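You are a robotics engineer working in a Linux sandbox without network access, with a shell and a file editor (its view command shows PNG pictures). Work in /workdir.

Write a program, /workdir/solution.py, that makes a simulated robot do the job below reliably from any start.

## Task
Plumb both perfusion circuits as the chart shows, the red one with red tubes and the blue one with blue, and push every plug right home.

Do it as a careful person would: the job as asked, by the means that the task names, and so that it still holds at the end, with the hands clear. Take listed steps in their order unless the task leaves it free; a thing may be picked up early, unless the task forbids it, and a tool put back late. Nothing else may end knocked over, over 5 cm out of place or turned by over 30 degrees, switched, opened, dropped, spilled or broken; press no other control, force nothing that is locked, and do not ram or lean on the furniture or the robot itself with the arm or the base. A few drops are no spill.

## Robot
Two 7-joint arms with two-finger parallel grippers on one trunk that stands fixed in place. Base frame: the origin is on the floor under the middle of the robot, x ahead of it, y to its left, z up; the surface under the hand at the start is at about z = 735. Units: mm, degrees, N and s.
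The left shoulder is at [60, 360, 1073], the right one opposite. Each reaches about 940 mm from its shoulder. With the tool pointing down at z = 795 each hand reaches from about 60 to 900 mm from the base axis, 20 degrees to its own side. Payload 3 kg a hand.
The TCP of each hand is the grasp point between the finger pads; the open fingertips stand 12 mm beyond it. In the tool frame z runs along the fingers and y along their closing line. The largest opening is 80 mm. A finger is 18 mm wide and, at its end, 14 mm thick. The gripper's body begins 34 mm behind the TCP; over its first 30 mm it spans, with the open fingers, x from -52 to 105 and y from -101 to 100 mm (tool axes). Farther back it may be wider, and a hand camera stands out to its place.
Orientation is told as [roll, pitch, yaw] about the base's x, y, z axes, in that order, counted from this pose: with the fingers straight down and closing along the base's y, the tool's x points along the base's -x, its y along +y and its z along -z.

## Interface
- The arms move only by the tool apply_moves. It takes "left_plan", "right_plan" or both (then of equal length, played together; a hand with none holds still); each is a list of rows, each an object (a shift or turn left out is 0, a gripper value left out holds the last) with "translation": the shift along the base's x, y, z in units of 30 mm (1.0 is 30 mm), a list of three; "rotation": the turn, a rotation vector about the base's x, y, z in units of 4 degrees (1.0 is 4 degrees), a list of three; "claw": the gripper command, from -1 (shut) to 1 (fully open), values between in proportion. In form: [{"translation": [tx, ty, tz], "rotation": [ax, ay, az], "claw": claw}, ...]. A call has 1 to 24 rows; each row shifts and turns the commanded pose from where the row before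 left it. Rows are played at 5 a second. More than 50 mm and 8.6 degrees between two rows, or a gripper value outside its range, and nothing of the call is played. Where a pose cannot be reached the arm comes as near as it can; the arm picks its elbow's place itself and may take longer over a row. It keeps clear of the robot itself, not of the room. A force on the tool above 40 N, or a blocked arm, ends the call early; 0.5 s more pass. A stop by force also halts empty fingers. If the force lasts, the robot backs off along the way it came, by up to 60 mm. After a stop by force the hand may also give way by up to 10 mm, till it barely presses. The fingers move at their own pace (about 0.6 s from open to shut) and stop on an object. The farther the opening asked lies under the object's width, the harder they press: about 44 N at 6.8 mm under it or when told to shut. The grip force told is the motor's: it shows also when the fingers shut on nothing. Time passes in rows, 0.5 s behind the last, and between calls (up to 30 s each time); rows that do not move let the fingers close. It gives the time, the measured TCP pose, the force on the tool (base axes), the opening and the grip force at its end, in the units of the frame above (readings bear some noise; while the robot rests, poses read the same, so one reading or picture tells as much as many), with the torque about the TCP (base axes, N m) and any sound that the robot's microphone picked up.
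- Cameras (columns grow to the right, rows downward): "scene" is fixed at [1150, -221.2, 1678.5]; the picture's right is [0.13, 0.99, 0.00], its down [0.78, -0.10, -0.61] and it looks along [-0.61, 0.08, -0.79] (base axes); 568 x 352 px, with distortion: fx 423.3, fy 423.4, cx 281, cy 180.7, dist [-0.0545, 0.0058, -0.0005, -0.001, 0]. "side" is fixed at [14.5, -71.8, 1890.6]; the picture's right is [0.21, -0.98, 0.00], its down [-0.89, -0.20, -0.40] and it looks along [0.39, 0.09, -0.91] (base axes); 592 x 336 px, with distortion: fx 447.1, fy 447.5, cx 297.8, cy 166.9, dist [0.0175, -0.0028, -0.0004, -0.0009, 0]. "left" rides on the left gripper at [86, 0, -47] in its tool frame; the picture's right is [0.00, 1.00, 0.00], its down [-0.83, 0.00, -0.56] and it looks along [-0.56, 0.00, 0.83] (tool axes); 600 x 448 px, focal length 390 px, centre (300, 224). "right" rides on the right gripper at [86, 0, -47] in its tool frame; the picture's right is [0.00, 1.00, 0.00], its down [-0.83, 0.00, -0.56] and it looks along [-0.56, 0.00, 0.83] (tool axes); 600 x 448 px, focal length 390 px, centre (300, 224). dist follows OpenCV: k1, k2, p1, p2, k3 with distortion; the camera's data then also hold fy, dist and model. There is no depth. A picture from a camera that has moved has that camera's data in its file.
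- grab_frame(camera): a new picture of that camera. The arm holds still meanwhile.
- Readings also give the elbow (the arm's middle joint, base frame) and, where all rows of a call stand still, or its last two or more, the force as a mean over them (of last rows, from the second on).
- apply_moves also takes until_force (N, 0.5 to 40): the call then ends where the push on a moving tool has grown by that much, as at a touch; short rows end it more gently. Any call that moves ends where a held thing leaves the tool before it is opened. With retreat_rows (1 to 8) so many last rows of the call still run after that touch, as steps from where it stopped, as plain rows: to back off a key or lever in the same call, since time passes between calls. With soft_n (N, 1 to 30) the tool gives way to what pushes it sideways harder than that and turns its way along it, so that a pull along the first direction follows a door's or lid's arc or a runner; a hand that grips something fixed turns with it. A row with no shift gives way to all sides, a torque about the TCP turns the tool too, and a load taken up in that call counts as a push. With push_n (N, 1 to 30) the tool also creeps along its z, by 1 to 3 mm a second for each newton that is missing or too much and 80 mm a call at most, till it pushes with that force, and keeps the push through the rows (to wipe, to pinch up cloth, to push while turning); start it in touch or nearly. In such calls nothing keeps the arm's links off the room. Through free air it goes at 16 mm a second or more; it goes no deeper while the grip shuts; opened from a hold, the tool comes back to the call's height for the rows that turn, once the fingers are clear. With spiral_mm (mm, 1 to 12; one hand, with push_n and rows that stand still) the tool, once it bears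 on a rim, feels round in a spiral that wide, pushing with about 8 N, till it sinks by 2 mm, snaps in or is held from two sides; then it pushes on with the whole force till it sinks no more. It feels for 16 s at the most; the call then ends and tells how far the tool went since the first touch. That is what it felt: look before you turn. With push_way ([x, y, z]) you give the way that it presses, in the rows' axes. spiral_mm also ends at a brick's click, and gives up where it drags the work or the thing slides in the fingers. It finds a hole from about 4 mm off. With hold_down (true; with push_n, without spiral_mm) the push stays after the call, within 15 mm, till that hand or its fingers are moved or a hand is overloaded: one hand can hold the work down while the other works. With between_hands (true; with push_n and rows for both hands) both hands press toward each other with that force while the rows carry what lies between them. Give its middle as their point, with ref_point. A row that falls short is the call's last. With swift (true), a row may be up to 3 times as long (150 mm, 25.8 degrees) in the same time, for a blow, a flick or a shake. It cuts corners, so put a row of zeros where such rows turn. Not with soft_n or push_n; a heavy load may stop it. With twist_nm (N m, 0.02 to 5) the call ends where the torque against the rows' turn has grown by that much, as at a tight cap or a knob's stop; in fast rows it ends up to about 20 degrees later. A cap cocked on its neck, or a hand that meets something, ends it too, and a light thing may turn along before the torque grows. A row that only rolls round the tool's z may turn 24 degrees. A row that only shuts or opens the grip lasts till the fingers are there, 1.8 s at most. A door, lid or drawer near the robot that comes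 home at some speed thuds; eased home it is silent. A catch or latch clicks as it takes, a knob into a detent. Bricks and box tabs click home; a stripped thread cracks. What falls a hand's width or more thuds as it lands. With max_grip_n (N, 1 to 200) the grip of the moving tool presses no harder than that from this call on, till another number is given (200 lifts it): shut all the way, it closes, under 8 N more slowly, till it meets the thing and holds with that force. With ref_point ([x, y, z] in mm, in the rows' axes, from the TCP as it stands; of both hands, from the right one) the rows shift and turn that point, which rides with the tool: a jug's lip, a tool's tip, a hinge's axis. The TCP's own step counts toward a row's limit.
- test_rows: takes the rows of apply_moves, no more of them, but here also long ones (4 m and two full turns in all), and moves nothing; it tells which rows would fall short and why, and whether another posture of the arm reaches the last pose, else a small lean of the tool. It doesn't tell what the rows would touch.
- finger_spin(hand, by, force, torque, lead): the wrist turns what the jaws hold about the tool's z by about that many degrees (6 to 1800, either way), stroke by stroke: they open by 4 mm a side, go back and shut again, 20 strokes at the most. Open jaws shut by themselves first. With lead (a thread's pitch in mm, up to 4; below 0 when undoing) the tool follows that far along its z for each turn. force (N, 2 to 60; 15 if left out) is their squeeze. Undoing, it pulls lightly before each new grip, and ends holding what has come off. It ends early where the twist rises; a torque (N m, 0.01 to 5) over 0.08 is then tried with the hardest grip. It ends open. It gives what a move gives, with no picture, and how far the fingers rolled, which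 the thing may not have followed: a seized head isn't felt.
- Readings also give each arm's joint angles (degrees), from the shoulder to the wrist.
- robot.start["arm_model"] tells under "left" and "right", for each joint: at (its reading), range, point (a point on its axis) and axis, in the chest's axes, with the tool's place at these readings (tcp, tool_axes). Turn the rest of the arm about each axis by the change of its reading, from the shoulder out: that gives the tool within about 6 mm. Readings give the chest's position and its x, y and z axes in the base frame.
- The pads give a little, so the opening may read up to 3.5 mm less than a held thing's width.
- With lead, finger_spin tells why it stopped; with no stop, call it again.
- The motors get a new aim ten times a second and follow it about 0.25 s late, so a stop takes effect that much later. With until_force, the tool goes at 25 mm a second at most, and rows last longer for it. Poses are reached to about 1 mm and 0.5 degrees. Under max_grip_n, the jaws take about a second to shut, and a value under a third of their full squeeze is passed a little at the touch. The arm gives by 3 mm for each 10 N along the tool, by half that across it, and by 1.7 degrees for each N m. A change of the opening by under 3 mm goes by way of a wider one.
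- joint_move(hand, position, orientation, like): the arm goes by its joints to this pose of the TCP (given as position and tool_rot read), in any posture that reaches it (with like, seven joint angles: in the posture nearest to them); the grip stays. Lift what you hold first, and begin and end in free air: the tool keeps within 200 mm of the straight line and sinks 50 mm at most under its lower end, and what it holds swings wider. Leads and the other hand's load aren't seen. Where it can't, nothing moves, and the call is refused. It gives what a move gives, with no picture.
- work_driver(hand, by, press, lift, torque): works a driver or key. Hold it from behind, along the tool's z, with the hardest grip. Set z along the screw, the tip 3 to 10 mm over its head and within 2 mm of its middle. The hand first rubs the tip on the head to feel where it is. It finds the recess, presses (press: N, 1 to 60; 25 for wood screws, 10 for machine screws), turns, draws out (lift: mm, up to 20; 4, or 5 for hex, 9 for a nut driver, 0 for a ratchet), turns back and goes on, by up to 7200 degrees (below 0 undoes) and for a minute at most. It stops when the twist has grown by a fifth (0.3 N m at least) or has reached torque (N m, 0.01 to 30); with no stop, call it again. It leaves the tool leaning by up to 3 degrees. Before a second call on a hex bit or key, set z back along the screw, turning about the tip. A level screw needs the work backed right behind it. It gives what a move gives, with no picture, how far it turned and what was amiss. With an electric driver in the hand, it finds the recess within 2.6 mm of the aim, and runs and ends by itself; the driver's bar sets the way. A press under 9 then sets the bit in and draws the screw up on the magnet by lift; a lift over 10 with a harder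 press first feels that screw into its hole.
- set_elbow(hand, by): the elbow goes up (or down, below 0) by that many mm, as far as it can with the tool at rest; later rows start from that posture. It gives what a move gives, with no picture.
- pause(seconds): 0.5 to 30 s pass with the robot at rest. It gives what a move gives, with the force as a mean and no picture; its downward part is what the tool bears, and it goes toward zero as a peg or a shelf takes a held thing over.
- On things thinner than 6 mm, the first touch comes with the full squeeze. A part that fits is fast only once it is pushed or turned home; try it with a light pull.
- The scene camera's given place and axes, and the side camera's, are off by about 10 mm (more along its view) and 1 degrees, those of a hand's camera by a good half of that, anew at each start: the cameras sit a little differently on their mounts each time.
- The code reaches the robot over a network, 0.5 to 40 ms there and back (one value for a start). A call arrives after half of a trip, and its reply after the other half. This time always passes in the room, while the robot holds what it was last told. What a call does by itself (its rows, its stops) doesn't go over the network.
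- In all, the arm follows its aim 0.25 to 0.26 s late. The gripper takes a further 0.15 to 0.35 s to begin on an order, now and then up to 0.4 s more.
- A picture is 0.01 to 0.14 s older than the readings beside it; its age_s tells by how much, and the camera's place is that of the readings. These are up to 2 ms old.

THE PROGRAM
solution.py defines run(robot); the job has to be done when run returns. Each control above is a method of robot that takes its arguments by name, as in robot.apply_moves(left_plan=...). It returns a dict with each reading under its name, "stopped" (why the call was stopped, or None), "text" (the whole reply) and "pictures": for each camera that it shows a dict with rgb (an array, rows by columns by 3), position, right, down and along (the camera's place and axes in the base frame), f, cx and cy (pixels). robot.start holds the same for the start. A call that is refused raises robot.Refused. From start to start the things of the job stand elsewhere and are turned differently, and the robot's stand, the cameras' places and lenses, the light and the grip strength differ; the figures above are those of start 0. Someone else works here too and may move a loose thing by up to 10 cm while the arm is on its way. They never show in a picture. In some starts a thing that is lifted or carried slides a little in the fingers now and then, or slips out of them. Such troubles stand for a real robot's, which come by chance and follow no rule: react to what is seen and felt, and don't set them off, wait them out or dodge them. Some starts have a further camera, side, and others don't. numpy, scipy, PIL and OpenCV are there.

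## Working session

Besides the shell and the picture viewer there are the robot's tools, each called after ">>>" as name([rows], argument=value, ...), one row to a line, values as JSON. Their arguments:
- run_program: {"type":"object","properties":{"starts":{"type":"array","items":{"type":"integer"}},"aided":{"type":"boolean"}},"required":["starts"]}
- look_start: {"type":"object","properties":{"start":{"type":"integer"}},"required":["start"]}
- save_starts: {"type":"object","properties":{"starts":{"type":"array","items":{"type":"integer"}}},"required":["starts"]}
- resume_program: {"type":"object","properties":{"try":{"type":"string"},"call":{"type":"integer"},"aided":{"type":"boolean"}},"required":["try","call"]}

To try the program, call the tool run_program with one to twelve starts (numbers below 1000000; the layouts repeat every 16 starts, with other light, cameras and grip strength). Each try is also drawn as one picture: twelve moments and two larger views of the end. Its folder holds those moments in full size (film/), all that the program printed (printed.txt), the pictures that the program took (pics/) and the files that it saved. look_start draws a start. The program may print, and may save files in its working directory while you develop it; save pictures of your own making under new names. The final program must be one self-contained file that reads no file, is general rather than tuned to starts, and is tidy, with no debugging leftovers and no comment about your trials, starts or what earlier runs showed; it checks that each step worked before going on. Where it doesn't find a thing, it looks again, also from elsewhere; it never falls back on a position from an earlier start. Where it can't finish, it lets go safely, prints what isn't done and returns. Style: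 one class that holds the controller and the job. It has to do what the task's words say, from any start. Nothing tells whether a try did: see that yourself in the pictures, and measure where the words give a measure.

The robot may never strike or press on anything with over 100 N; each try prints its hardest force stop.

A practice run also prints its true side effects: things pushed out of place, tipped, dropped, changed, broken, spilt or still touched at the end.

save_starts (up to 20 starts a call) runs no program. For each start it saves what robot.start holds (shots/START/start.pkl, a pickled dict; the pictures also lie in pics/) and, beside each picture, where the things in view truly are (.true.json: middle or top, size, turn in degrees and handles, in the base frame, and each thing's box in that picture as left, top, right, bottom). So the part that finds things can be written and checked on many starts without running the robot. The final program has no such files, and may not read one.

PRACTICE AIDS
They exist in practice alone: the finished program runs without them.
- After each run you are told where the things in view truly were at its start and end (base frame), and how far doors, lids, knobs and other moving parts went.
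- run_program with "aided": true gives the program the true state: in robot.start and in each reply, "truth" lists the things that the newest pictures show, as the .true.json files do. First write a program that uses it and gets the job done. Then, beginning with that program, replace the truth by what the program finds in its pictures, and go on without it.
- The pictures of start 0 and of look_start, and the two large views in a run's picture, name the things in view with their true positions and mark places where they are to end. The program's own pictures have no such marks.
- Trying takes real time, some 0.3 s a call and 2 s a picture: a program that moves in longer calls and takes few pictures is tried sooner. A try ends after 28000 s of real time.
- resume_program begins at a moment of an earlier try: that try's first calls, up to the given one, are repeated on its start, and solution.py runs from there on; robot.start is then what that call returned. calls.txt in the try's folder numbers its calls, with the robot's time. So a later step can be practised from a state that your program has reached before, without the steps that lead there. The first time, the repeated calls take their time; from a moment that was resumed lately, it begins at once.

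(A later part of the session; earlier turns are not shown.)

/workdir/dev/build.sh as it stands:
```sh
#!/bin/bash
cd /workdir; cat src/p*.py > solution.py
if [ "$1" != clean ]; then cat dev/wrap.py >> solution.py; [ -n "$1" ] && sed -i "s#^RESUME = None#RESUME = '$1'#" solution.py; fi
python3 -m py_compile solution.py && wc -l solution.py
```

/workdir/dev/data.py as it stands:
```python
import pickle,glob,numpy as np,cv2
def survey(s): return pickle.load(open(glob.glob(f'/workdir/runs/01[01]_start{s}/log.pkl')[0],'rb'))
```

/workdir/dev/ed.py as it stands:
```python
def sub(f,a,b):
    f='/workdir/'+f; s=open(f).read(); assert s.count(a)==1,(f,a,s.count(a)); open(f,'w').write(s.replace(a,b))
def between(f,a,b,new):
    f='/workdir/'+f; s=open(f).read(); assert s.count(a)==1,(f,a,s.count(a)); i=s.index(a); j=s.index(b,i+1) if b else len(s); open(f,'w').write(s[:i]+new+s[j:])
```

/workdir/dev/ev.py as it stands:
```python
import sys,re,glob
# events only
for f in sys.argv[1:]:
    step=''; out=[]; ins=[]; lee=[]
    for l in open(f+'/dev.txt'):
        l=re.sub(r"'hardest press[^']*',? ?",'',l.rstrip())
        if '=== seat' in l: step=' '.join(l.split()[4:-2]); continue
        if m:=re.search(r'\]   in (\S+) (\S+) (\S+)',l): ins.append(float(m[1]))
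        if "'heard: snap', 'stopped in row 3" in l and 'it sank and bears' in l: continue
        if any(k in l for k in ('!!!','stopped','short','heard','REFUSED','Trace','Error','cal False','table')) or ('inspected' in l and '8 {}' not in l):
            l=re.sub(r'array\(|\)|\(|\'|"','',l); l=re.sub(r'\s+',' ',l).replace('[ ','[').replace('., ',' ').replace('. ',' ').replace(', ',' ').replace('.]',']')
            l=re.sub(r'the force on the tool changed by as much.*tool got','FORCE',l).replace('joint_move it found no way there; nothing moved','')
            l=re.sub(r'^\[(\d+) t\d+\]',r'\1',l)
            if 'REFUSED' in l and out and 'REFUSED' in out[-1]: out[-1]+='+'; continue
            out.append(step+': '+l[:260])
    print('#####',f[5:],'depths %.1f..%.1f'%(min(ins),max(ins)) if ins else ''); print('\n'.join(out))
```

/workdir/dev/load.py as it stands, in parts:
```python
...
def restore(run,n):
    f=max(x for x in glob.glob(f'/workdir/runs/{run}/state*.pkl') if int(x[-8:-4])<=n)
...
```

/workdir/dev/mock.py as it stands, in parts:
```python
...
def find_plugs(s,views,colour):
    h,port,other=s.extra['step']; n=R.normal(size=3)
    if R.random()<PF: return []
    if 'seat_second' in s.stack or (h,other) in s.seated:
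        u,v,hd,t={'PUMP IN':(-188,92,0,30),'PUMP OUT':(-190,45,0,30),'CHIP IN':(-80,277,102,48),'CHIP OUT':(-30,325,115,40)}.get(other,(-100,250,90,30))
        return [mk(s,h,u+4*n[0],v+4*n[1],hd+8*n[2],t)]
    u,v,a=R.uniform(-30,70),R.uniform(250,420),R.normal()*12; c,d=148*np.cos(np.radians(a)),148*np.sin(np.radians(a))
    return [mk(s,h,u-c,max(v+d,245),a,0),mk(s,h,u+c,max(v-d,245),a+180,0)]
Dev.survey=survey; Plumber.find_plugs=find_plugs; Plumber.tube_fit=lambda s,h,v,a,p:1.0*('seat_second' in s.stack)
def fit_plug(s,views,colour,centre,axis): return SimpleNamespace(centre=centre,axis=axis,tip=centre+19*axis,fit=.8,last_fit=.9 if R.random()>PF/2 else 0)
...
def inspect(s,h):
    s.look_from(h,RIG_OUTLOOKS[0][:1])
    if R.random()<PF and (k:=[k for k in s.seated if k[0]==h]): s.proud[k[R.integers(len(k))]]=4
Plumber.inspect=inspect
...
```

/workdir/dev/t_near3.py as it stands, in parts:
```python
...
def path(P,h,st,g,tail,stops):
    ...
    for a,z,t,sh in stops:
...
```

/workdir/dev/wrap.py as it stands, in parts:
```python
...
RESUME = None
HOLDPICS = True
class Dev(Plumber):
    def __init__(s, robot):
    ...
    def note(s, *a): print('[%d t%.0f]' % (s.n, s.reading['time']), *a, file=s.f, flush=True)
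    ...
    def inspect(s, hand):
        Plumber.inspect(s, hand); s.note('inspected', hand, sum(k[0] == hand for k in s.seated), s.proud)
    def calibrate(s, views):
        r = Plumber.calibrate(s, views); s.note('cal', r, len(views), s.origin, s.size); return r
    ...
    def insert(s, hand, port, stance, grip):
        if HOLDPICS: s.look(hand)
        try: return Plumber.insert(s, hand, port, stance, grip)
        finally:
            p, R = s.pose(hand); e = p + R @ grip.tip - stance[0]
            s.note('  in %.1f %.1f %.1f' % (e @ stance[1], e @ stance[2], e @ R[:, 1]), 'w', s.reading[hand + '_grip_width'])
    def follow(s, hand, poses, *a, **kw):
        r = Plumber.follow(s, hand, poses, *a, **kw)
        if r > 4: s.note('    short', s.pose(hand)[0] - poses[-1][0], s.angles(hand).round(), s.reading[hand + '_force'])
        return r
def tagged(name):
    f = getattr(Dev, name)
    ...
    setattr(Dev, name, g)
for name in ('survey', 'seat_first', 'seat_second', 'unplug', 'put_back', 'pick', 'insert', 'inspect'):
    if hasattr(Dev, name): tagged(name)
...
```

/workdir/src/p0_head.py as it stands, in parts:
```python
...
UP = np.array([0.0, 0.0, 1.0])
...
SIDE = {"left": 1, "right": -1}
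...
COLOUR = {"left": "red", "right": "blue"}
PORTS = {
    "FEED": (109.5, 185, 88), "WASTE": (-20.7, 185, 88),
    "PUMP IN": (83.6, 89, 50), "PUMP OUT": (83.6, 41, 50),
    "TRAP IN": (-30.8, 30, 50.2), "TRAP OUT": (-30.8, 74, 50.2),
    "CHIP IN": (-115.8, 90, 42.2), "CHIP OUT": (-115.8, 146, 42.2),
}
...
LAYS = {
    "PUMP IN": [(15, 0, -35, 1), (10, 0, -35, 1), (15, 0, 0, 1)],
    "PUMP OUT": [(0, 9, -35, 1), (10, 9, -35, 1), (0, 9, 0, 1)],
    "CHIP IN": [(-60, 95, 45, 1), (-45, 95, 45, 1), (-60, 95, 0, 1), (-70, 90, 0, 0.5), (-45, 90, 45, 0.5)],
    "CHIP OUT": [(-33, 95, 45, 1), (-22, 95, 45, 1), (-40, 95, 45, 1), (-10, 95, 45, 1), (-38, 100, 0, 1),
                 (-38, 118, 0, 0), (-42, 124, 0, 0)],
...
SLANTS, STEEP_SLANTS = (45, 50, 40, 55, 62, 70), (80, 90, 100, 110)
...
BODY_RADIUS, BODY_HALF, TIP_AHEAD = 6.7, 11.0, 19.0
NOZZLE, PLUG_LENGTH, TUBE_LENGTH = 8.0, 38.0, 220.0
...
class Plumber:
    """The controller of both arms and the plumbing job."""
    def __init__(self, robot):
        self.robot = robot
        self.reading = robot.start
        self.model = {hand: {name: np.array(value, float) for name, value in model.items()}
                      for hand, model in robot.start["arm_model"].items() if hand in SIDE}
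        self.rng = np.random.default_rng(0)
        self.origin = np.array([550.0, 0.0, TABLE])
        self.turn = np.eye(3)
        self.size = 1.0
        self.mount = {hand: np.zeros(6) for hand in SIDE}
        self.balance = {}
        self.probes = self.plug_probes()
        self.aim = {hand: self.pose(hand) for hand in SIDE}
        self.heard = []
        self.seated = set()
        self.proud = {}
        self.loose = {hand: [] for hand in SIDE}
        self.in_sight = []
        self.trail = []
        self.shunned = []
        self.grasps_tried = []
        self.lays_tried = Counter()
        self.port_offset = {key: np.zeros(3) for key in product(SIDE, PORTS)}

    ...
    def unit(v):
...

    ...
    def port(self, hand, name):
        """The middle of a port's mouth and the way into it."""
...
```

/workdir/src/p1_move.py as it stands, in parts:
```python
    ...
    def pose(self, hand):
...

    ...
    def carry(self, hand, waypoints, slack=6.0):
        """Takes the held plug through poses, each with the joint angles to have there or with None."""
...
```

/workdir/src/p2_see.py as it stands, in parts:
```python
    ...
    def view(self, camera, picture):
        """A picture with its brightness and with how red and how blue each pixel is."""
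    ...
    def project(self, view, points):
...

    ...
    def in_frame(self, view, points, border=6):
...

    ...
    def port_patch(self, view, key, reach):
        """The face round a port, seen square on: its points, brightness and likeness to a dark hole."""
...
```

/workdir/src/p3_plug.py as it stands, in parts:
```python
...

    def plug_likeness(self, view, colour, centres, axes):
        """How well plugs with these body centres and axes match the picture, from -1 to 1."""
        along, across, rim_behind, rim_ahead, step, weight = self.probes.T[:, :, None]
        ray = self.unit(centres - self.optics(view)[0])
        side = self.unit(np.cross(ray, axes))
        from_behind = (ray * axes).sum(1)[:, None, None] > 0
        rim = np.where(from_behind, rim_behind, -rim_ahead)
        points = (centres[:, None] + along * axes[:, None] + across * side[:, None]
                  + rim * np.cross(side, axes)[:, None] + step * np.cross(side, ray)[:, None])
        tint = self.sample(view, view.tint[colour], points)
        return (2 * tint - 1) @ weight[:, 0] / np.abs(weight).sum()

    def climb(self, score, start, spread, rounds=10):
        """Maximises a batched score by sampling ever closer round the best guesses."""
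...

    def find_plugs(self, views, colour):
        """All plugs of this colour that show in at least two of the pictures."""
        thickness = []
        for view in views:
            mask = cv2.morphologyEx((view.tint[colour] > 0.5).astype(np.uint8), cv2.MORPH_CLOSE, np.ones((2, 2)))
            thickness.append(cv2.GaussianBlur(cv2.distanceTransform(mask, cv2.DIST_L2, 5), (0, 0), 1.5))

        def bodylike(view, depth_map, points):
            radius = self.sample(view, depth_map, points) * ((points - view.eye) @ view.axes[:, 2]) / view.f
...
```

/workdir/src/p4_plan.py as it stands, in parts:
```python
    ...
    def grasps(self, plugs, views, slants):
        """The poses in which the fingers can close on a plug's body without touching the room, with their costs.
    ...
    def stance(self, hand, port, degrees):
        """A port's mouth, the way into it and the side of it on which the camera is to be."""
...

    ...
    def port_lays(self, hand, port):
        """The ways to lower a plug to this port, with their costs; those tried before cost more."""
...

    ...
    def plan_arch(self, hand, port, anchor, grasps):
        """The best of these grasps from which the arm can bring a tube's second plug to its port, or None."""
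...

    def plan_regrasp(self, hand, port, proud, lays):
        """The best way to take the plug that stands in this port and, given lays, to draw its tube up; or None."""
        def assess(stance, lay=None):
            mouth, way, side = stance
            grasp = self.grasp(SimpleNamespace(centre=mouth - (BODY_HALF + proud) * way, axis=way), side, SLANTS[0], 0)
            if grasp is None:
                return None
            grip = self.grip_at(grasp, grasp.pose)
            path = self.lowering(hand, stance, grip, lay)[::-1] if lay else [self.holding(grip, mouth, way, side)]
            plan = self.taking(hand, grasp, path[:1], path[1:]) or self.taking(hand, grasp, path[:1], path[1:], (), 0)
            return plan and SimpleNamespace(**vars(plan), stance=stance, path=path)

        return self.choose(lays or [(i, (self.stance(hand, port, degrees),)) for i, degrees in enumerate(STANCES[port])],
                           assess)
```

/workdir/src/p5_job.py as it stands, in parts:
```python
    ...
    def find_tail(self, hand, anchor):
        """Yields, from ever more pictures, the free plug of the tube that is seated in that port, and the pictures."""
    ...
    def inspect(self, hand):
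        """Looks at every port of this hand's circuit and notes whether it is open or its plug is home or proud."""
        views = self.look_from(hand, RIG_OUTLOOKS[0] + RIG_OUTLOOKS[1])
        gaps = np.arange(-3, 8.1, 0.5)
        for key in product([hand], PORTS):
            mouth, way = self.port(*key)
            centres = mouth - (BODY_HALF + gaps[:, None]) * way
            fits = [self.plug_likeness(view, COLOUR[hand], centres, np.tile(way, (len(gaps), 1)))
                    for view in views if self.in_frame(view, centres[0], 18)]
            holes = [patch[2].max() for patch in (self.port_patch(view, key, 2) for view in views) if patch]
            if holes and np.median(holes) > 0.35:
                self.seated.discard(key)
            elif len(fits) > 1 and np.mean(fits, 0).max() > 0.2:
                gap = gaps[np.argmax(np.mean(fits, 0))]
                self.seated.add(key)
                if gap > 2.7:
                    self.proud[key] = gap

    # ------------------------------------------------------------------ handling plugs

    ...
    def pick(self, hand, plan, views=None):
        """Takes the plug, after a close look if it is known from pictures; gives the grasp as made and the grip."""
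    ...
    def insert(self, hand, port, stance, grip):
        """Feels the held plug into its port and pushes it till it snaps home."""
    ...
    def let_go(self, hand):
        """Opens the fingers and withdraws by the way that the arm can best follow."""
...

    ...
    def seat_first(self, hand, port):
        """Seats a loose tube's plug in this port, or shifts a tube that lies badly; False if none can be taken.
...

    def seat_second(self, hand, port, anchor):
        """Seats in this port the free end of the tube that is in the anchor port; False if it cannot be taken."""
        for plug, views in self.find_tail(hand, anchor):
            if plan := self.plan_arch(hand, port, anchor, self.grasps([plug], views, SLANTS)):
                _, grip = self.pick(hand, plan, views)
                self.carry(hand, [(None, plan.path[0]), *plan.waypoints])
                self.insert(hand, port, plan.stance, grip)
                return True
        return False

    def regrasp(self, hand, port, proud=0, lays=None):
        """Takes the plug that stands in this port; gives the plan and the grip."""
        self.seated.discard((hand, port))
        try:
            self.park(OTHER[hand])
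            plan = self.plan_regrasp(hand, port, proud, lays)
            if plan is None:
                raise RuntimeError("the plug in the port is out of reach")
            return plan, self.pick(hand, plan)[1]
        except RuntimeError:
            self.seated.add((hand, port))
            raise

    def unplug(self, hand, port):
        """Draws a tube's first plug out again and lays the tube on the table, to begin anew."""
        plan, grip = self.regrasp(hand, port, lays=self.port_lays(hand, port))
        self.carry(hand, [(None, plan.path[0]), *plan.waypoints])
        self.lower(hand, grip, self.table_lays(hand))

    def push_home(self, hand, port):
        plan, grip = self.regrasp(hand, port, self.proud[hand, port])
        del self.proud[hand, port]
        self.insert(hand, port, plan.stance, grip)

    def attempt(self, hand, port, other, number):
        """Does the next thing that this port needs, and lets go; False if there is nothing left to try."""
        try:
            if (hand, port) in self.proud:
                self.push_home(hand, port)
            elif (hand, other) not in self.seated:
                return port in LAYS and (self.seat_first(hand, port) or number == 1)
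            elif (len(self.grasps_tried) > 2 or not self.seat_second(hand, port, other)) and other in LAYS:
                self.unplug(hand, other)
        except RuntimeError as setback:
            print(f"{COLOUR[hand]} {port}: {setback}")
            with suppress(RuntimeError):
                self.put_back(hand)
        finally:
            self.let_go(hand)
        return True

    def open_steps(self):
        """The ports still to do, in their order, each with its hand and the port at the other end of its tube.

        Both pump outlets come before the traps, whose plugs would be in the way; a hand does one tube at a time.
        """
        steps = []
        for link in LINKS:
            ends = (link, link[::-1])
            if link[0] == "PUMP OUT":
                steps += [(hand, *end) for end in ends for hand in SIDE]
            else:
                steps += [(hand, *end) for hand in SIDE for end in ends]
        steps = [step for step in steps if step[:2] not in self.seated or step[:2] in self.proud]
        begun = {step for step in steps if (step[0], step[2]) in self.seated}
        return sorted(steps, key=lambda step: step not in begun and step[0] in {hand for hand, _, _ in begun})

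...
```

View /workdir/v/m.png

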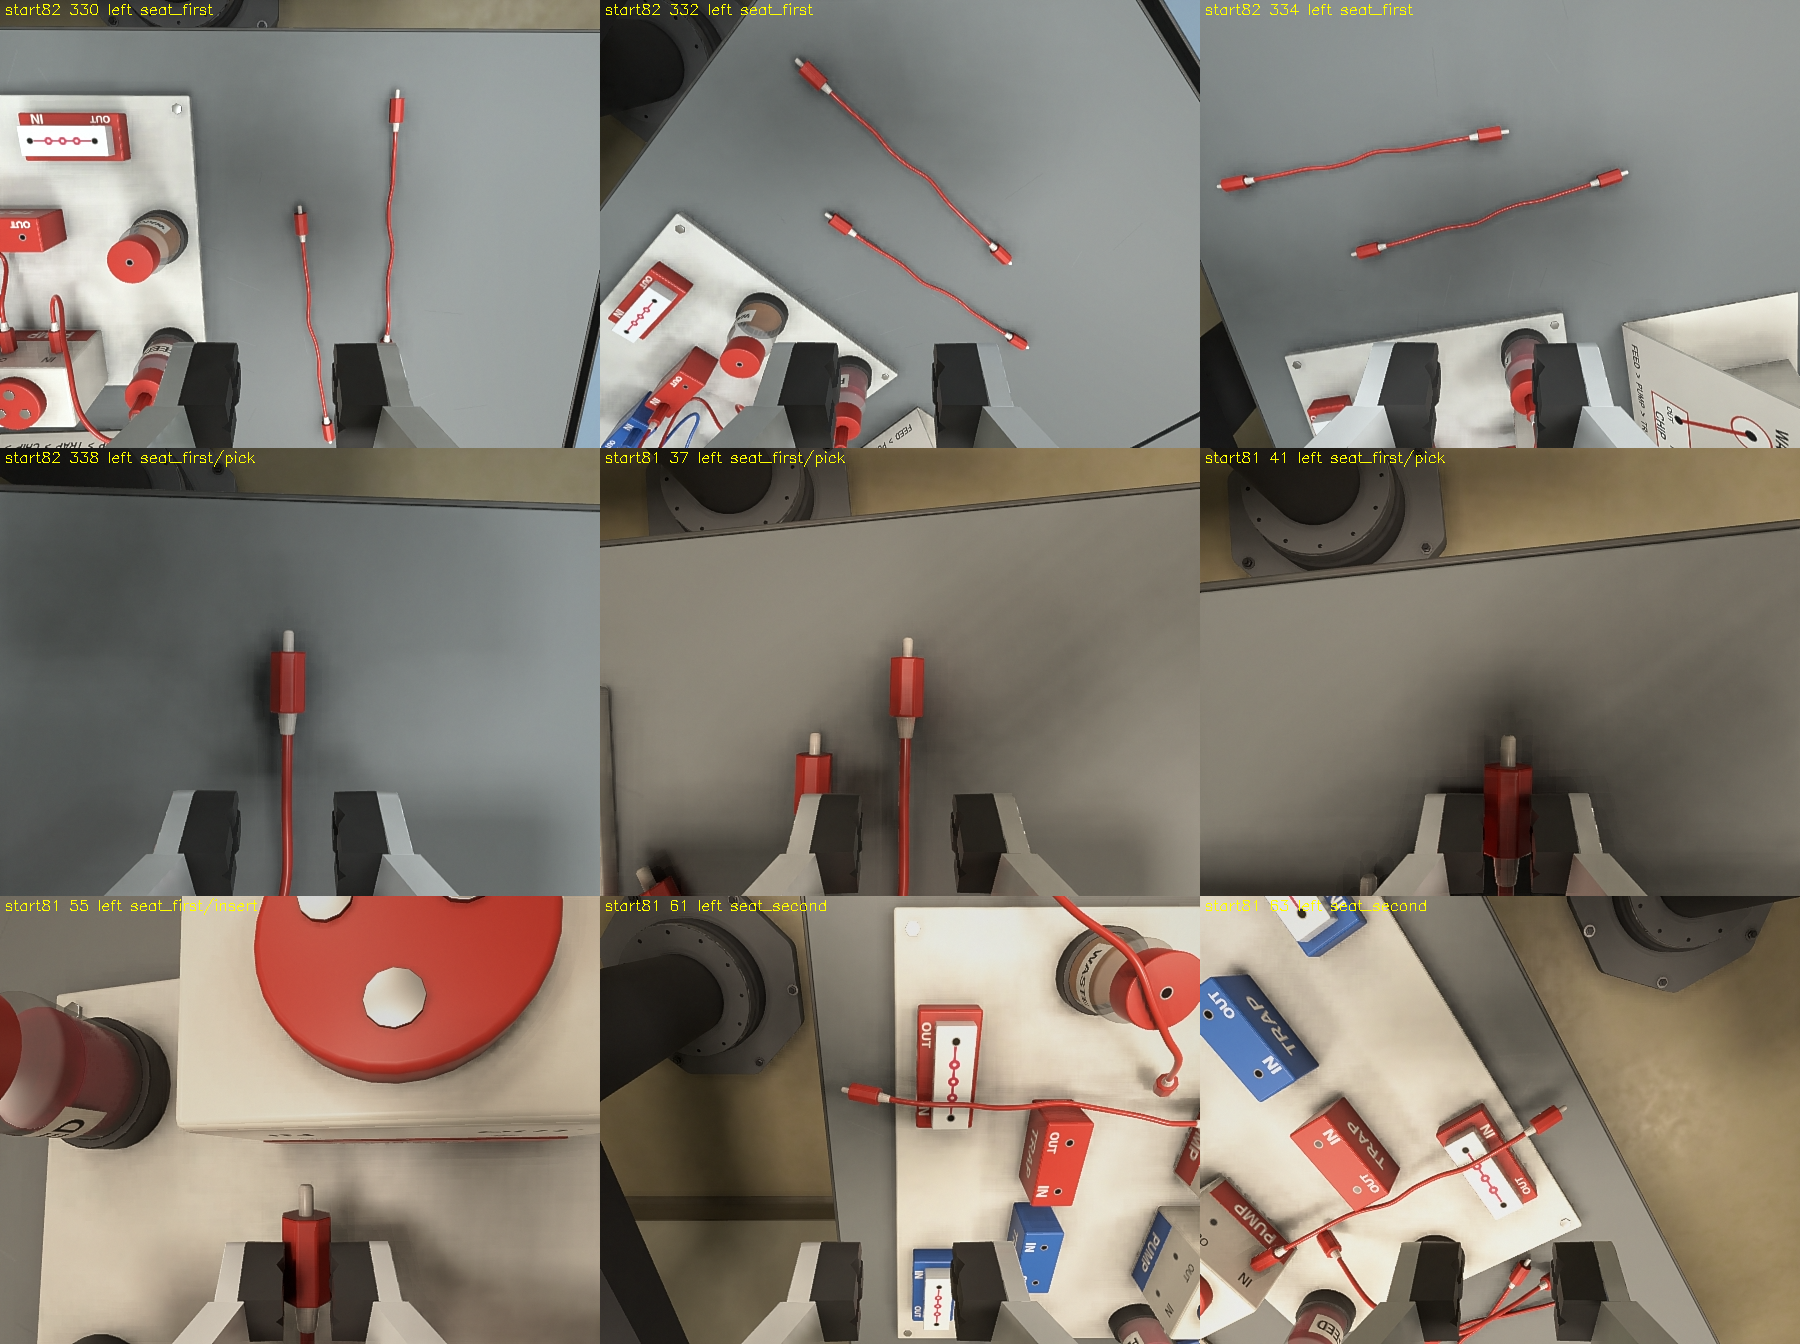

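```bash
cd /workdir/dev; cat ed.py; cat > e1.py <<'E'
from ed import *
sub('p3_plug','''    def plug_likeness(self, view, colour, centres, axes):
        """How well plugs with these body centres and axes match the picture, from -1 to 1."""
        along, across, rim_behind, rim_ahead, step, weight = self.probes.T[:, :, None]
''','''    def plug_likeness(self, view, colour, centres, axes, probes=slice(None)):
        """How well plugs with these body centres and axes match the picture, from -1 to 1."""
        along, across, rim_behind, rim_ahead, step, weight = self.probes[probes].T[:, :, None]
''')
sub('p3_plug','''    def find_plugs(self, views, colour):''','''    def fit_seated(self, views, hand, port):
        """The plug that stands in this port, with how far its back is from home; None if it does not show.

        It is told by its back and pale collar alone, as the parts behind it may be of its own colour.
        """
        mouth, way = self.port(hand, port)
        home = mouth - 2 * BODY_HALF * way
        views = [view for view in views if self.in_frame(view, home, 18)]
        along, across, *_, weight = self.probes.T
        probes = (along < -8) & ((weight > 0) | (across == 0))

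        def plugs(backs):
            axes = self.unit(mouth + NOZZLE / 2 * way - backs)
            return backs + BODY_HALF * axes, axes

        def score(backs):
            return np.mean([self.plug_likeness(view, COLOUR[hand], *plugs(backs), probes) for view in views], 0)

        if len(views) < 3:
            return None
        back = self.climb(score, home, [2.5] * 3)
        centre, axis = plugs(back)
        shows = score(back[None])[0] > 0.45
        return SimpleNamespace(centre=centre, axis=axis, error=np.linalg.norm(back - home)) if shows else None

    def find_plugs(self, views, colour):''')
between('p5_job','''        gaps = np.arange(-3, 8.1, 0.5)
''','''    # ------------------------------------------------------------------ handling plugs''','''        for key in product([hand], PORTS):
            holes = [patch[2].max() for patch in (self.port_patch(view, key, 2) for view in views) if patch]
            self.proud.pop(key, None)
            if holes and np.median(holes) > 0.35:
                self.seated.discard(key)
            elif plug := self.fit_seated(views, *key):
                self.seated.add(key)
                if plug.error > 2.2 + 0.4 * self.pushed_home[key]:
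                    self.proud[key] = plug

''')
sub('p0_head','''        self.proud = {}
''','''        self.proud = {}
        self.pushed_home = Counter()
''')
sub('p4_plan','''    def plan_regrasp(self, hand, port, proud, lays):''','''    def plan_regrasp(self, hand, port, lays):''')
sub('p4_plan','''            grasp = self.grasp(SimpleNamespace(centre=mouth - (BODY_HALF + proud) * way, axis=way), side, SLANTS[0], 0)
''','''            plug = self.proud.get((hand, port), SimpleNamespace(centre=mouth - BODY_HALF * way, axis=way))
            grasp = self.grasp(plug, side, SLANTS[0], 0)
''')
sub('p5_job','def regrasp(self, hand, port, proud=0, lays=None):','def regrasp(self, hand, port, lays=None):')
sub('p5_job','self.plan_regrasp(hand, port, proud, lays)','self.plan_regrasp(hand, port, lays)')
sub('p5_job','self.regrasp(hand, port, lays=self.port_lays(hand, port))','self.regrasp(hand, port, self.port_lays(hand, port))')
sub('p5_job','''        plan, grip = self.regrasp(hand, port, self.proud[hand, port])
        del self.proud[hand, port]
''','''        plan, grip = self.regrasp(hand, port)
        del self.proud[hand, port]
        self.pushed_home[hand, port] += 1
''')
between('p5_job','''    def seat_second(self, hand, port, anchor):''','''    def regrasp(''','''    def plan_second(self, hand, port, anchor):
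        """Looks for the free end of the tube in the anchor port; gives the plan to seat it and the pictures, or None."""
        for plug, views in self.find_tail(hand, anchor):
            if plan := self.plan_arch(hand, port, anchor, self.grasps([plug], views, SLANTS)):
                return plan, views
        return None

    def seat_second(self, hand, port, plan, views):
        _, grip = self.pick(hand, plan, views)
        self.carry(hand, [(None, plan.path[0]), *plan.waypoints])
        self.insert(hand, port, plan.stance, grip)

''')
sub('p5_job','''                return port in LAYS and (self.seat_first(hand, port) or number == 1)
            elif (len(self.grasps_tried) > 2 or not self.seat_second(hand, port, other)) and other in LAYS:
                self.unplug(hand, other)
''','''                if port not in LAYS or not self.seat_first(hand, port):
                    return port in LAYS and number == 1
                if port == "PUMP OUT" and (hand, port) in self.seated:
                    self.check_tail(hand, other, port)
            elif len(self.grasps_tried) < 3 and (found := self.plan_second(hand, port, other)):
                self.seat_second(hand, port, *found)
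            elif other in LAYS:
                self.unplug(hand, other)
''')
sub('p5_job','''    def push_home(self, hand, port):''','''    def check_tail(self, hand, port, anchor):
        """Begins a tube anew if its free end lies badly, while nothing is yet in the way of doing so."""
        self.let_go(hand)
        if not self.plan_second(hand, port, anchor):
            self.unplug(hand, anchor)

    def push_home(self, hand, port):''')
sub('p0_head','"PUMP OUT": [(0, 9, -35, 1), (10, 9, -35, 1), (0, 9, 0, 1)]','"PUMP OUT": [(0, 7, -35, 1), (10, 7, -35, 1), (0, 10, 0, 1)]')
E
python3 e1.py
```

```text
def sub(f,a,b):
    f='/workdir/'+f; s=open(f).read(); assert s.count(a)==1,(f,a,s.count(a)); open(f,'w').write(s.replace(a,b))
def between(f,a,b,new):
    f='/workdir/'+f; s=open(f).read(); assert s.count(a)==1,(f,a,s.count(a)); i=s.index(a); j=s.index(b,i+1) if b else len(s); open(f,'w').write(s[:i]+new+s[j:])Traceback (most recent call last):
  File "/workdir/dev/e1.py", line 2, in <module>
    sub('p3_plug','''    def plug_likeness(self, view, colour, centres, axes):
    ~~~^^^^^^^^^^^^^^^^^^^^^^^^^^^^^^^^^^^^^^^^^^^^^^^^^^^^^^^^^^^^^^^^^^^^^^^
            """How well plugs with these body centres and axes match the picture, from -1 to 1."""
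            ^^^^^^^^^^^^^^^^^^^^^^^^^^^^^^^^^^^^^^^^^^^^^^^^^^^^^^^^^^^^^^^^^^^^^^^^^^^^^^^^^^^^^^
    ...<3 lines>...
            along, across, rim_behind, rim_ahead, step, weight = self.probes[probes].T[:, :, None]
            ^^^^^^^^^^^^^^^^^^^^^^^^^^^^^^^^^^^^^^^^^^^^^^^^^^^^^^^^^^^^^^^^^^^^^^^^^^^^^^^^^^^^^^
    ''')
    ^^^^
  File "/workdir/dev/ed.py", line 2, in sub
    f='/workdir/'+f; s=open(f).read(); assert s.count(a)==1,(f,a,s.count(a)); open(f,'w').write(s.replace(a,b))
                       ~~~~^^^
FileNotFoundError: [Errno 2] No such file or directory: '/workdir/p3_plug'
```

```bash
cd /workdir/dev; sed -i "s#f='/workdir/'+f;#f='/workdir/'+(f if '/' in f else 'src/'+f+'.py');#" ed.py; python3 e1.py; cat > e2.py <<'E'
from ed import *
sub('dev/wrap.py','''        try: return Plumber.insert(s, hand, port, stance, grip)
''','''        try:
            Plumber.insert(s, hand, port, stance, grip)
            if (hand, port) in POP:
                POP.remove((hand, port)); p, R = s.pose(hand)
                for k in range(8):
                    s.follow(hand, [(p - (2 + 1.0 * k) * stance[1], R)])
                    if 'pop' in s.heard: break
                s.note('!!! popped on purpose after', 2 + k, s.reading[hand + '_force']); s.follow(hand, [(p - 2.5 * stance[1], R)])
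''')
sub('dev/wrap.py','HOLDPICS = True','HOLDPICS = True\nPOP = set()')
sub('dev/wrap.py',"sum(k[0] == hand for k in s.seated), s.proud)","sum(k[0] == hand for k in s.seated), {k: round(float(v.error), 1) for k, v in s.proud.items()})")
sub('dev/wrap.py',"    def calibrate(s, views):","""    def fit_seated(s, views, hand, port):
        r = Plumber.fit_seated(s, views, hand, port); s.note('# seat', hand[0], port, r and round(r.error, 1)); return r
    def calibrate(s, views):""")
sub('dev/wrap.py',"'seat_second', 'unplug'","'seat_second', 'plan_second', 'unplug'")
sub('dev/mock.py',"if 'seat_second' in s.stack or","if 'plan_second' in s.stack or")
sub('dev/mock.py',"1.0*('seat_second' in s.stack)","1.0*('plan_second' in s.stack)")
sub('dev/mock.py',"s.proud[k[R.integers(len(k))]]=4","key=k[R.integers(len(k))]; m,w=s.port(*key); s.proud[key]=SimpleNamespace(centre=m-13*w,axis=w,error=3)")
E
python3 e2.py; cd ..; dev/build.sh; timeout 500 python3 dev/mock.py 575 -50 5 0.15 | tail -12; cd dev; cat > t_y.py <<'E'
exec(open('/workdir/dev/load.py').read())
import os
E=[]
for run in sorted(os.path.basename(f) for f in glob.glob('/workdir/runs/02[23]_*')):
    P=restore(run,9999); D=[pickle.load(open(f,'rb')) for f in sorted(glob.glob(f'/workdir/runs/{run}/log/*'))[-14:]]
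    if D[0]['tag']!='inspect': continue
    for h in SIDE:
        V=[P.view(h,d) for d in D if d['cam']==h and d['tag']=='inspect']
        for port in PORTS:
            r=P.fit_seated(V,h,port); E.append((round(r.error,1) if r else 99,run,h,port))
print(sorted(E)[-8:])
E
python3 t_y.py
```

```text
1374 solution.py
red FEED: the arm was stopped on its way
red FEED: the plug is not where it was seen
blue PUMP IN: the arm was stopped on its way
red PUMP OUT: the arm was stopped on its way
red PUMP OUT: the plug is not where it was seen
red TRAP OUT: the fingers did not close on one plug
red CHIP OUT: the plug is not where it was seen
blue CHIP OUT: the plug is not where it was seen
Both circuits are plumbed and every plug is home.
seated 16 calls 973
[(99, '023_start82', 'right', 'FEED'), (99, '023_start83', 'left', 'FEED'), (99, '023_start83', 'right', 'FEED'), (99, '023_start84', 'left', 'FEED'), (99, '023_start89', 'left', 'FEED'), (99, '023_start89', 'right', 'FEED'), (99, '023_start90', 'right', 'FEED'), (99, '023_start92', 'left', 'FEED')]
```

```bash
cd /workdir/dev; python3 - <<'E'
import pickle,numpy as np,collections
res=pickle.load(open('/tmp/insp.pkl','rb'))
c=collections.defaultdict(list)
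for k,v in res.items():
    if k[3]=='C': c[k[2]].append(v[3])
for p in c: print(p,collections.Counter(c[p]))
E
```

```text
FEED Counter({2: 17, 3: 12, 4: 1})
WASTE Counter({7: 21, 6: 9})
PUMP IN Counter({7: 30})
PUMP OUT Counter({7: 30})
TRAP IN Counter({7: 29, 6: 1})
TRAP OUT Counter({7: 30})
CHIP IN Counter({5: 28, 6: 2})
CHIP OUT Counter({6: 30})
```

```bash
cd /workdir/dev; sed -i 's/        if len(views) < 3:/        if len(views) < 2:/' ../src/p3_plug.py; python3 t_y.py; cd ..; dev/build.sh; sed -i "s/^POP = set()/POP = {('left', 'FEED'), ('right', 'PUMP IN'), ('left', 'TRAP IN'), ('right', 'TRAP IN'), ('left', 'CHIP IN'), ('right', 'TRAP OUT'), ('left', 'WASTE'), ('left', 'CHIP OUT')}/" solution.py; grep -n "^POP" solution.py
```

```text
[(np.float64(1.5), '023_start90', 'right', 'PUMP OUT'), (np.float64(1.6), '022_start72', 'right', 'TRAP IN'), (np.float64(1.6), '022_start78', 'right', 'PUMP OUT'), (np.float64(1.7), '023_start83', 'right', 'PUMP IN'), (np.float64(1.9), '022_start78', 'left', 'TRAP IN'), (np.float64(2.2), '022_start64', 'left', 'FEED'), (np.float64(2.4), '023_start81', 'left', 'WASTE'), (np.float64(3.3), '023_start84', 'left', 'TRAP IN')]
1374 solution.py
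1281:POP = {('left', 'FEED'), ('right', 'PUMP IN'), ('left', 'TRAP IN'), ('right', 'TRAP IN'), ('left', 'CHIP IN'), ('right', 'TRAP OUT'), ('left', 'WASTE'), ('left', 'CHIP OUT')}
```

>>> run_program(starts=[21], aided=true)

```text
start 21: the program ran to its end; ended at 1853 s after 1098 calls; force stops 0; side effects: none; picture: runs/024_start21/film.png
truly, at the start (base frame, mm): red tube middle [501.0, 175.0, 739.0]; red plug middle [370.0, 188.0, 741.0], turned -96.0 degrees; red plug middle [631.0, 161.0, 741.0], turned -96.0 degrees; red tube middle [577.0, 266.0, 740.0]; red plug middle [469.0, 192.0, 741.0], turned -56.0 degrees; red plug middle [685.0, 340.0, 741.0], turned -56.0 degrees; red tube middle [616.0, 258.0, 739.0]; red plug middle [491.0, 299.0, 741.0], turned -108.0 degrees; red plug middle [742.0, 223.0, 741.0], turned -103.0 degrees; red tube middle [515.0, 362.0, 739.0]; red plug middle [397.0, 305.0, 741.0], turned -64.0 degrees; red plug middle [632.0, 420.0, 741.0], turned -64.0 degrees; blue tube middle [560.0, -415.0, 739.0]; blue plug middle [434.0, -381.0, 741.0], turned -105.0 degrees; blue plug middle [687.0, -449.0, 741.0], turned -105.0 degrees; blue tube middle [608.0, -455.0, 739.0]
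truly, at the end (base frame, mm): red tube middle [587.0, 36.0, 839.0]; red plug middle [603.0, -11.0, 785.0], turned 89.0 degrees; red plug middle [635.0, 85.0, 830.0], turned 6.0 degrees; red tube middle [524.0, -74.0, 794.0]; red plug middle [603.0, -59.0, 785.0], turned 91.0 degrees; red plug middle [495.0, -70.0, 792.0], turned 91.0 degrees; red tube middle [458.0, 57.0, 873.0]; red plug middle [410.0, 46.0, 784.0], turned -58.0 degrees; red plug middle [505.0, 85.0, 830.0], turned 0.0 degrees; red tube middle [466.0, -39.0, 839.0]; red plug middle [410.0, -10.0, 784.0], turned -45.0 degrees; red plug middle [495.0, -26.0, 792.0], turned 58.0 degrees; blue tube middle [472.0, -161.0, 824.0]; blue plug middle [410.0, -190.0, 784.0], turned -148.0 degrees; blue plug middle [495.0, -174.0, 792.0], turned 92.0 degrees; blue tube middle [459.0, -258.0, 874.0]
Both circuits are plumbed and every plug is home.
seated 16 calls 1098
```

```bash
cd /workdir; python3 dev/ev.py runs/024_*; grep "# seat" runs/024_*/dev.txt | awk '{e=$NF; if (e=="None"||e>1.7) print}' | grep -v None | cut -c1-50; grep -c "=== seat" runs/024_*/dev.txt;  grep "=== seat" runs/024_*/dev.txt | awk '{printf "%s %s %s %s|", $1,$5,$6,$7}'
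```

```text
##### 024_start21 depths 3.0..8.8
l FEED #1: 95 apply_moves [heard: pop]
l FEED #1: 95 !!! popped on purpose after 7 [-1.6 -0.1 0.2]
l FEED #1: 114 inspected left 2 {left FEED: 5.7}
l FEED #1: 129 inspected right 0 {left FEED: 5.7}
r PUMP IN #1: 179 apply_moves [heard: pop]
r PUMP IN #1: 179 !!! popped on purpose after 7 [-1.2 -0.4 0.6]
r PUMP IN #1: 198 inspected left 2 {}
r PUMP IN #1: 213 inspected right 1 {right PUMP IN: 4.5}
l TRAP IN #1: 378 apply_moves [heard: pop]
l TRAP IN #1: 378 !!! popped on purpose after 7 [-0.1 0.3 -0.4]
l TRAP IN #1: 395 inspected left 4 {left TRAP IN: 4.6}
l TRAP IN #1: 410 inspected right 3 {left TRAP IN: 4.6}
r TRAP IN #1: 464 apply_moves [heard: pop]
r TRAP IN #1: 464 !!! popped on purpose after 7 [0.0 0.3 -0.7]
r TRAP IN #1: 483 inspected left 4 {}
r TRAP IN #1: 498 inspected right 4 {right TRAP IN: 4.9}
l CHIP IN #1: 548 apply_moves [heard: pop]
l CHIP IN #1: 548 !!! popped on purpose after 7 [-0.4 0.0 0.0]
l CHIP IN #1: 565 inspected left 5 {left CHIP IN: 4.6}
l CHIP IN #1: 580 inspected right 4 {left CHIP IN: 4.6}
r TRAP OUT #1: 697 apply_moves [heard: pop]
r TRAP OUT #1: 697 !!! popped on purpose after 7 [-0.6 0.1 0.3]
r TRAP OUT #1: 716 inspected left 6 {left CHIP IN: 2.8}
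r TRAP OUT #1: 731 inspected right 6 {left CHIP IN: 2.8 right TRAP OUT: 4.8}
l CHIP IN #3: 742 apply_moves [heard: pop]
l CHIP IN #3: 760 inspected left 6 {right TRAP OUT: 4.8}
l CHIP IN #3: 775 inspected right 6 {right TRAP OUT: 4.8}
l CHIP OUT #1: 828 apply_moves [heard: pop]
l CHIP OUT #1: 828 !!! popped on purpose after 7 [-0.8 0.3 0.6]
l CHIP OUT #1: 846 inspected left 7 {left CHIP OUT: 5.0}
l CHIP OUT #1: 861 inspected right 6 {left CHIP OUT: 5.0 right CHIP IN: 3.5}
r CHIP IN #2: 870 apply_moves [heard: pop]
r CHIP IN #2: 888 inspected left 7 {left CHIP OUT: 4.8}
r CHIP IN #2: 903 inspected right 6 {left CHIP OUT: 4.8}
l WASTE #1: 940 apply_moves [heard: pop]
l WASTE #1: 940 !!! popped on purpose after 7 [-0.3 0.9 0.1]
l WASTE #1: 957 inspected left 8 {left WASTE: 5.2 left CHIP OUT: 5.1}
l WASTE #1: 972 inspected right 6 {left WASTE: 5.2 left CHIP OUT: 5.1}
[114 t205] # seat l FEED 5.7
[213 t380] # seat r PUMP IN 4.5
[395 t732] # seat l PUMP OUT 2.0
[395 t732] # seat l TRAP IN 4.6
[498 t891] # seat r TRAP IN 4.9
[565 t996] # seat l CHIP IN 4.6
[716 t1239] # seat l CHIP IN 2.8
[731 t1265] # seat r TRAP OUT 4.8
[775 t1335] # seat r TRAP OUT 4.8
[846 t1450] # seat l CHIP OUT 5.0
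[861 t1474] # seat r CHIP IN 3.5
[888 t1519] # seat l CHIP OUT 4.8
[903 t1543] # seat r TRAP IN 1.8
[957 t1623] # seat l WASTE 5.2
[957 t1623] # seat l CHIP OUT 5.1
26
[25 l PUMP IN|[58 l FEED #1|[129 l FEED #2|[142 r PUMP IN|[213 r FEED #1|[246 r PUMP IN|[258 l PUMP OUT|[299 r PUMP OUT|[340 l TRAP IN|[410 l TRAP IN|[424 r TRAP IN|[498 r TRAP IN|[511 l CHIP IN|[580 l TRAP OUT|[613 l CHIP IN|[625 r CHIP IN|[659 r TRAP OUT|[731 l CHIP IN|[775 r TRAP OUT|[788 l CHIP OUT|[861 r CHIP IN|[903 l WASTE #1|[972 l CHIP OUT|[986 l WASTE #2|[999 r CHIP OUT|[1033 r WASTE #1|
```

```bash
cd /workdir/dev; cat > t_y.py <<'E'
exec(open('/workdir/dev/load.py').read())
run='024_start21'; P=restore(run,900); tiles=[]
for key,lo,hi in ((('left','CHIP IN'),700,716),(('right','CHIP IN'),847,861)):
  mouth,way=P.port(*key); V=[]; row=[]
  for f in sorted(glob.glob(f'/workdir/runs/{run}/log/*')):
    if not lo<=int(f[-8:-4])<=hi: continue
    d=pickle.load(open(f,'rb')); v=P.view(d['cam'],d); c=mouth+22*UP; V.append(v)
  r=P.fit_seated(V,*key); print(r, (r.centre-11*r.axis-c))
  along, across, *_, weight = P.probes.T; probes = (along < -8) & ((weight > 0) | (across == 0))
  for v,f in zip(V,[f for f in sorted(glob.glob(f'/workdir/runs/{run}/log/*')) if lo<=int(f[-8:-4])<=hi]):
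    d=pickle.load(open(f,'rb'))
    if not P.in_frame(v,c,18): continue
    x,y=P.project(v,c); k=np.linalg.norm(c-v.eye)/390*5; M=np.array([[k,0,120-k*x],[0,k,120-k*y]]); t=cv2.warpAffine(d['rgb'],M,(240,240),flags=cv2.INTER_CUBIC)
    a=np.linspace(0,2*np.pi,40)[:,None]; ring=c+6.7*np.c_[np.cos(a),np.sin(a),0*a]
    for p in P.project(v,ring): q=M@np.r_[p,1]; cv2.circle(t,(int(q[0]),int(q[1])),0,(0,255,0),1)
    cv2.putText(t,'%d %.2f %.2f'%(d['n'],P.plug_likeness(v,COLOUR[key[0]],(mouth+11*UP)[None],way[None],probes)[0],P.plug_likeness(v,COLOUR[key[0]],r.centre[None],r.axis[None],probes)[0]),(4,14),0,.5,(255,255,0),1); row.append(t)
  tiles.append(np.hstack(row+[row[0]*0]*(7-len(row))))
cv2.imwrite('/workdir/v/m.png',np.vstack(tiles)[...,::-1])
E
python3 t_y.py
```

```text
namespace(centre=array([409.3, -11.5, 789.3]), axis=array([ 0. ,  0.1, -1. ]), error=np.float64(2.7860550428124276)) [-1.  -2.4  1. ]
namespace(centre=array([ 411. , -189.9,  790. ]), axis=array([-0.1, -0.1, -1. ]), error=np.float64(3.4728171147699687)) [2.5 1.7 1.7]
```

View /workdir/v/m.png

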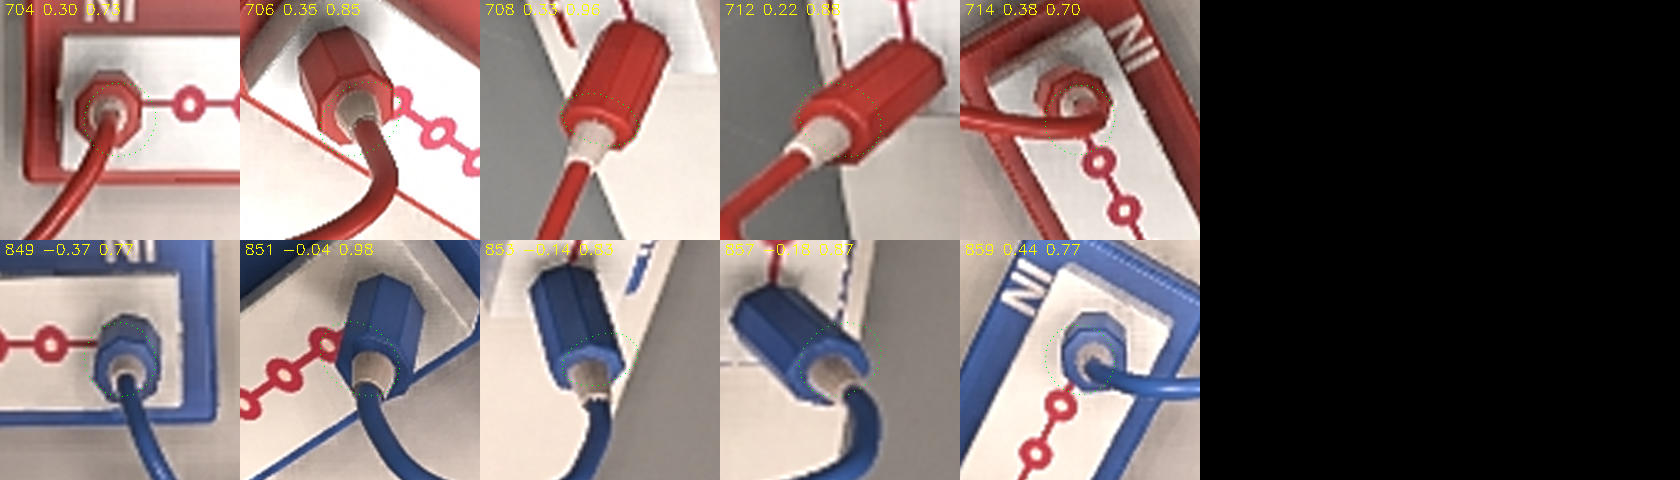

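```bash
cd /workdir/dev; cat > e1.py <<'E'
from ed import *
sub('p5_job','''        begun = {step for step in steps if (step[0], step[2]) in self.seated}
''','''        begun = {step for step in steps if (step[0], step[2]) in self.seated or step[:2] in self.proud}
''')
E
python3 e1.py; cd ..; dev/build.sh
```

```text
1374 solution.py
```

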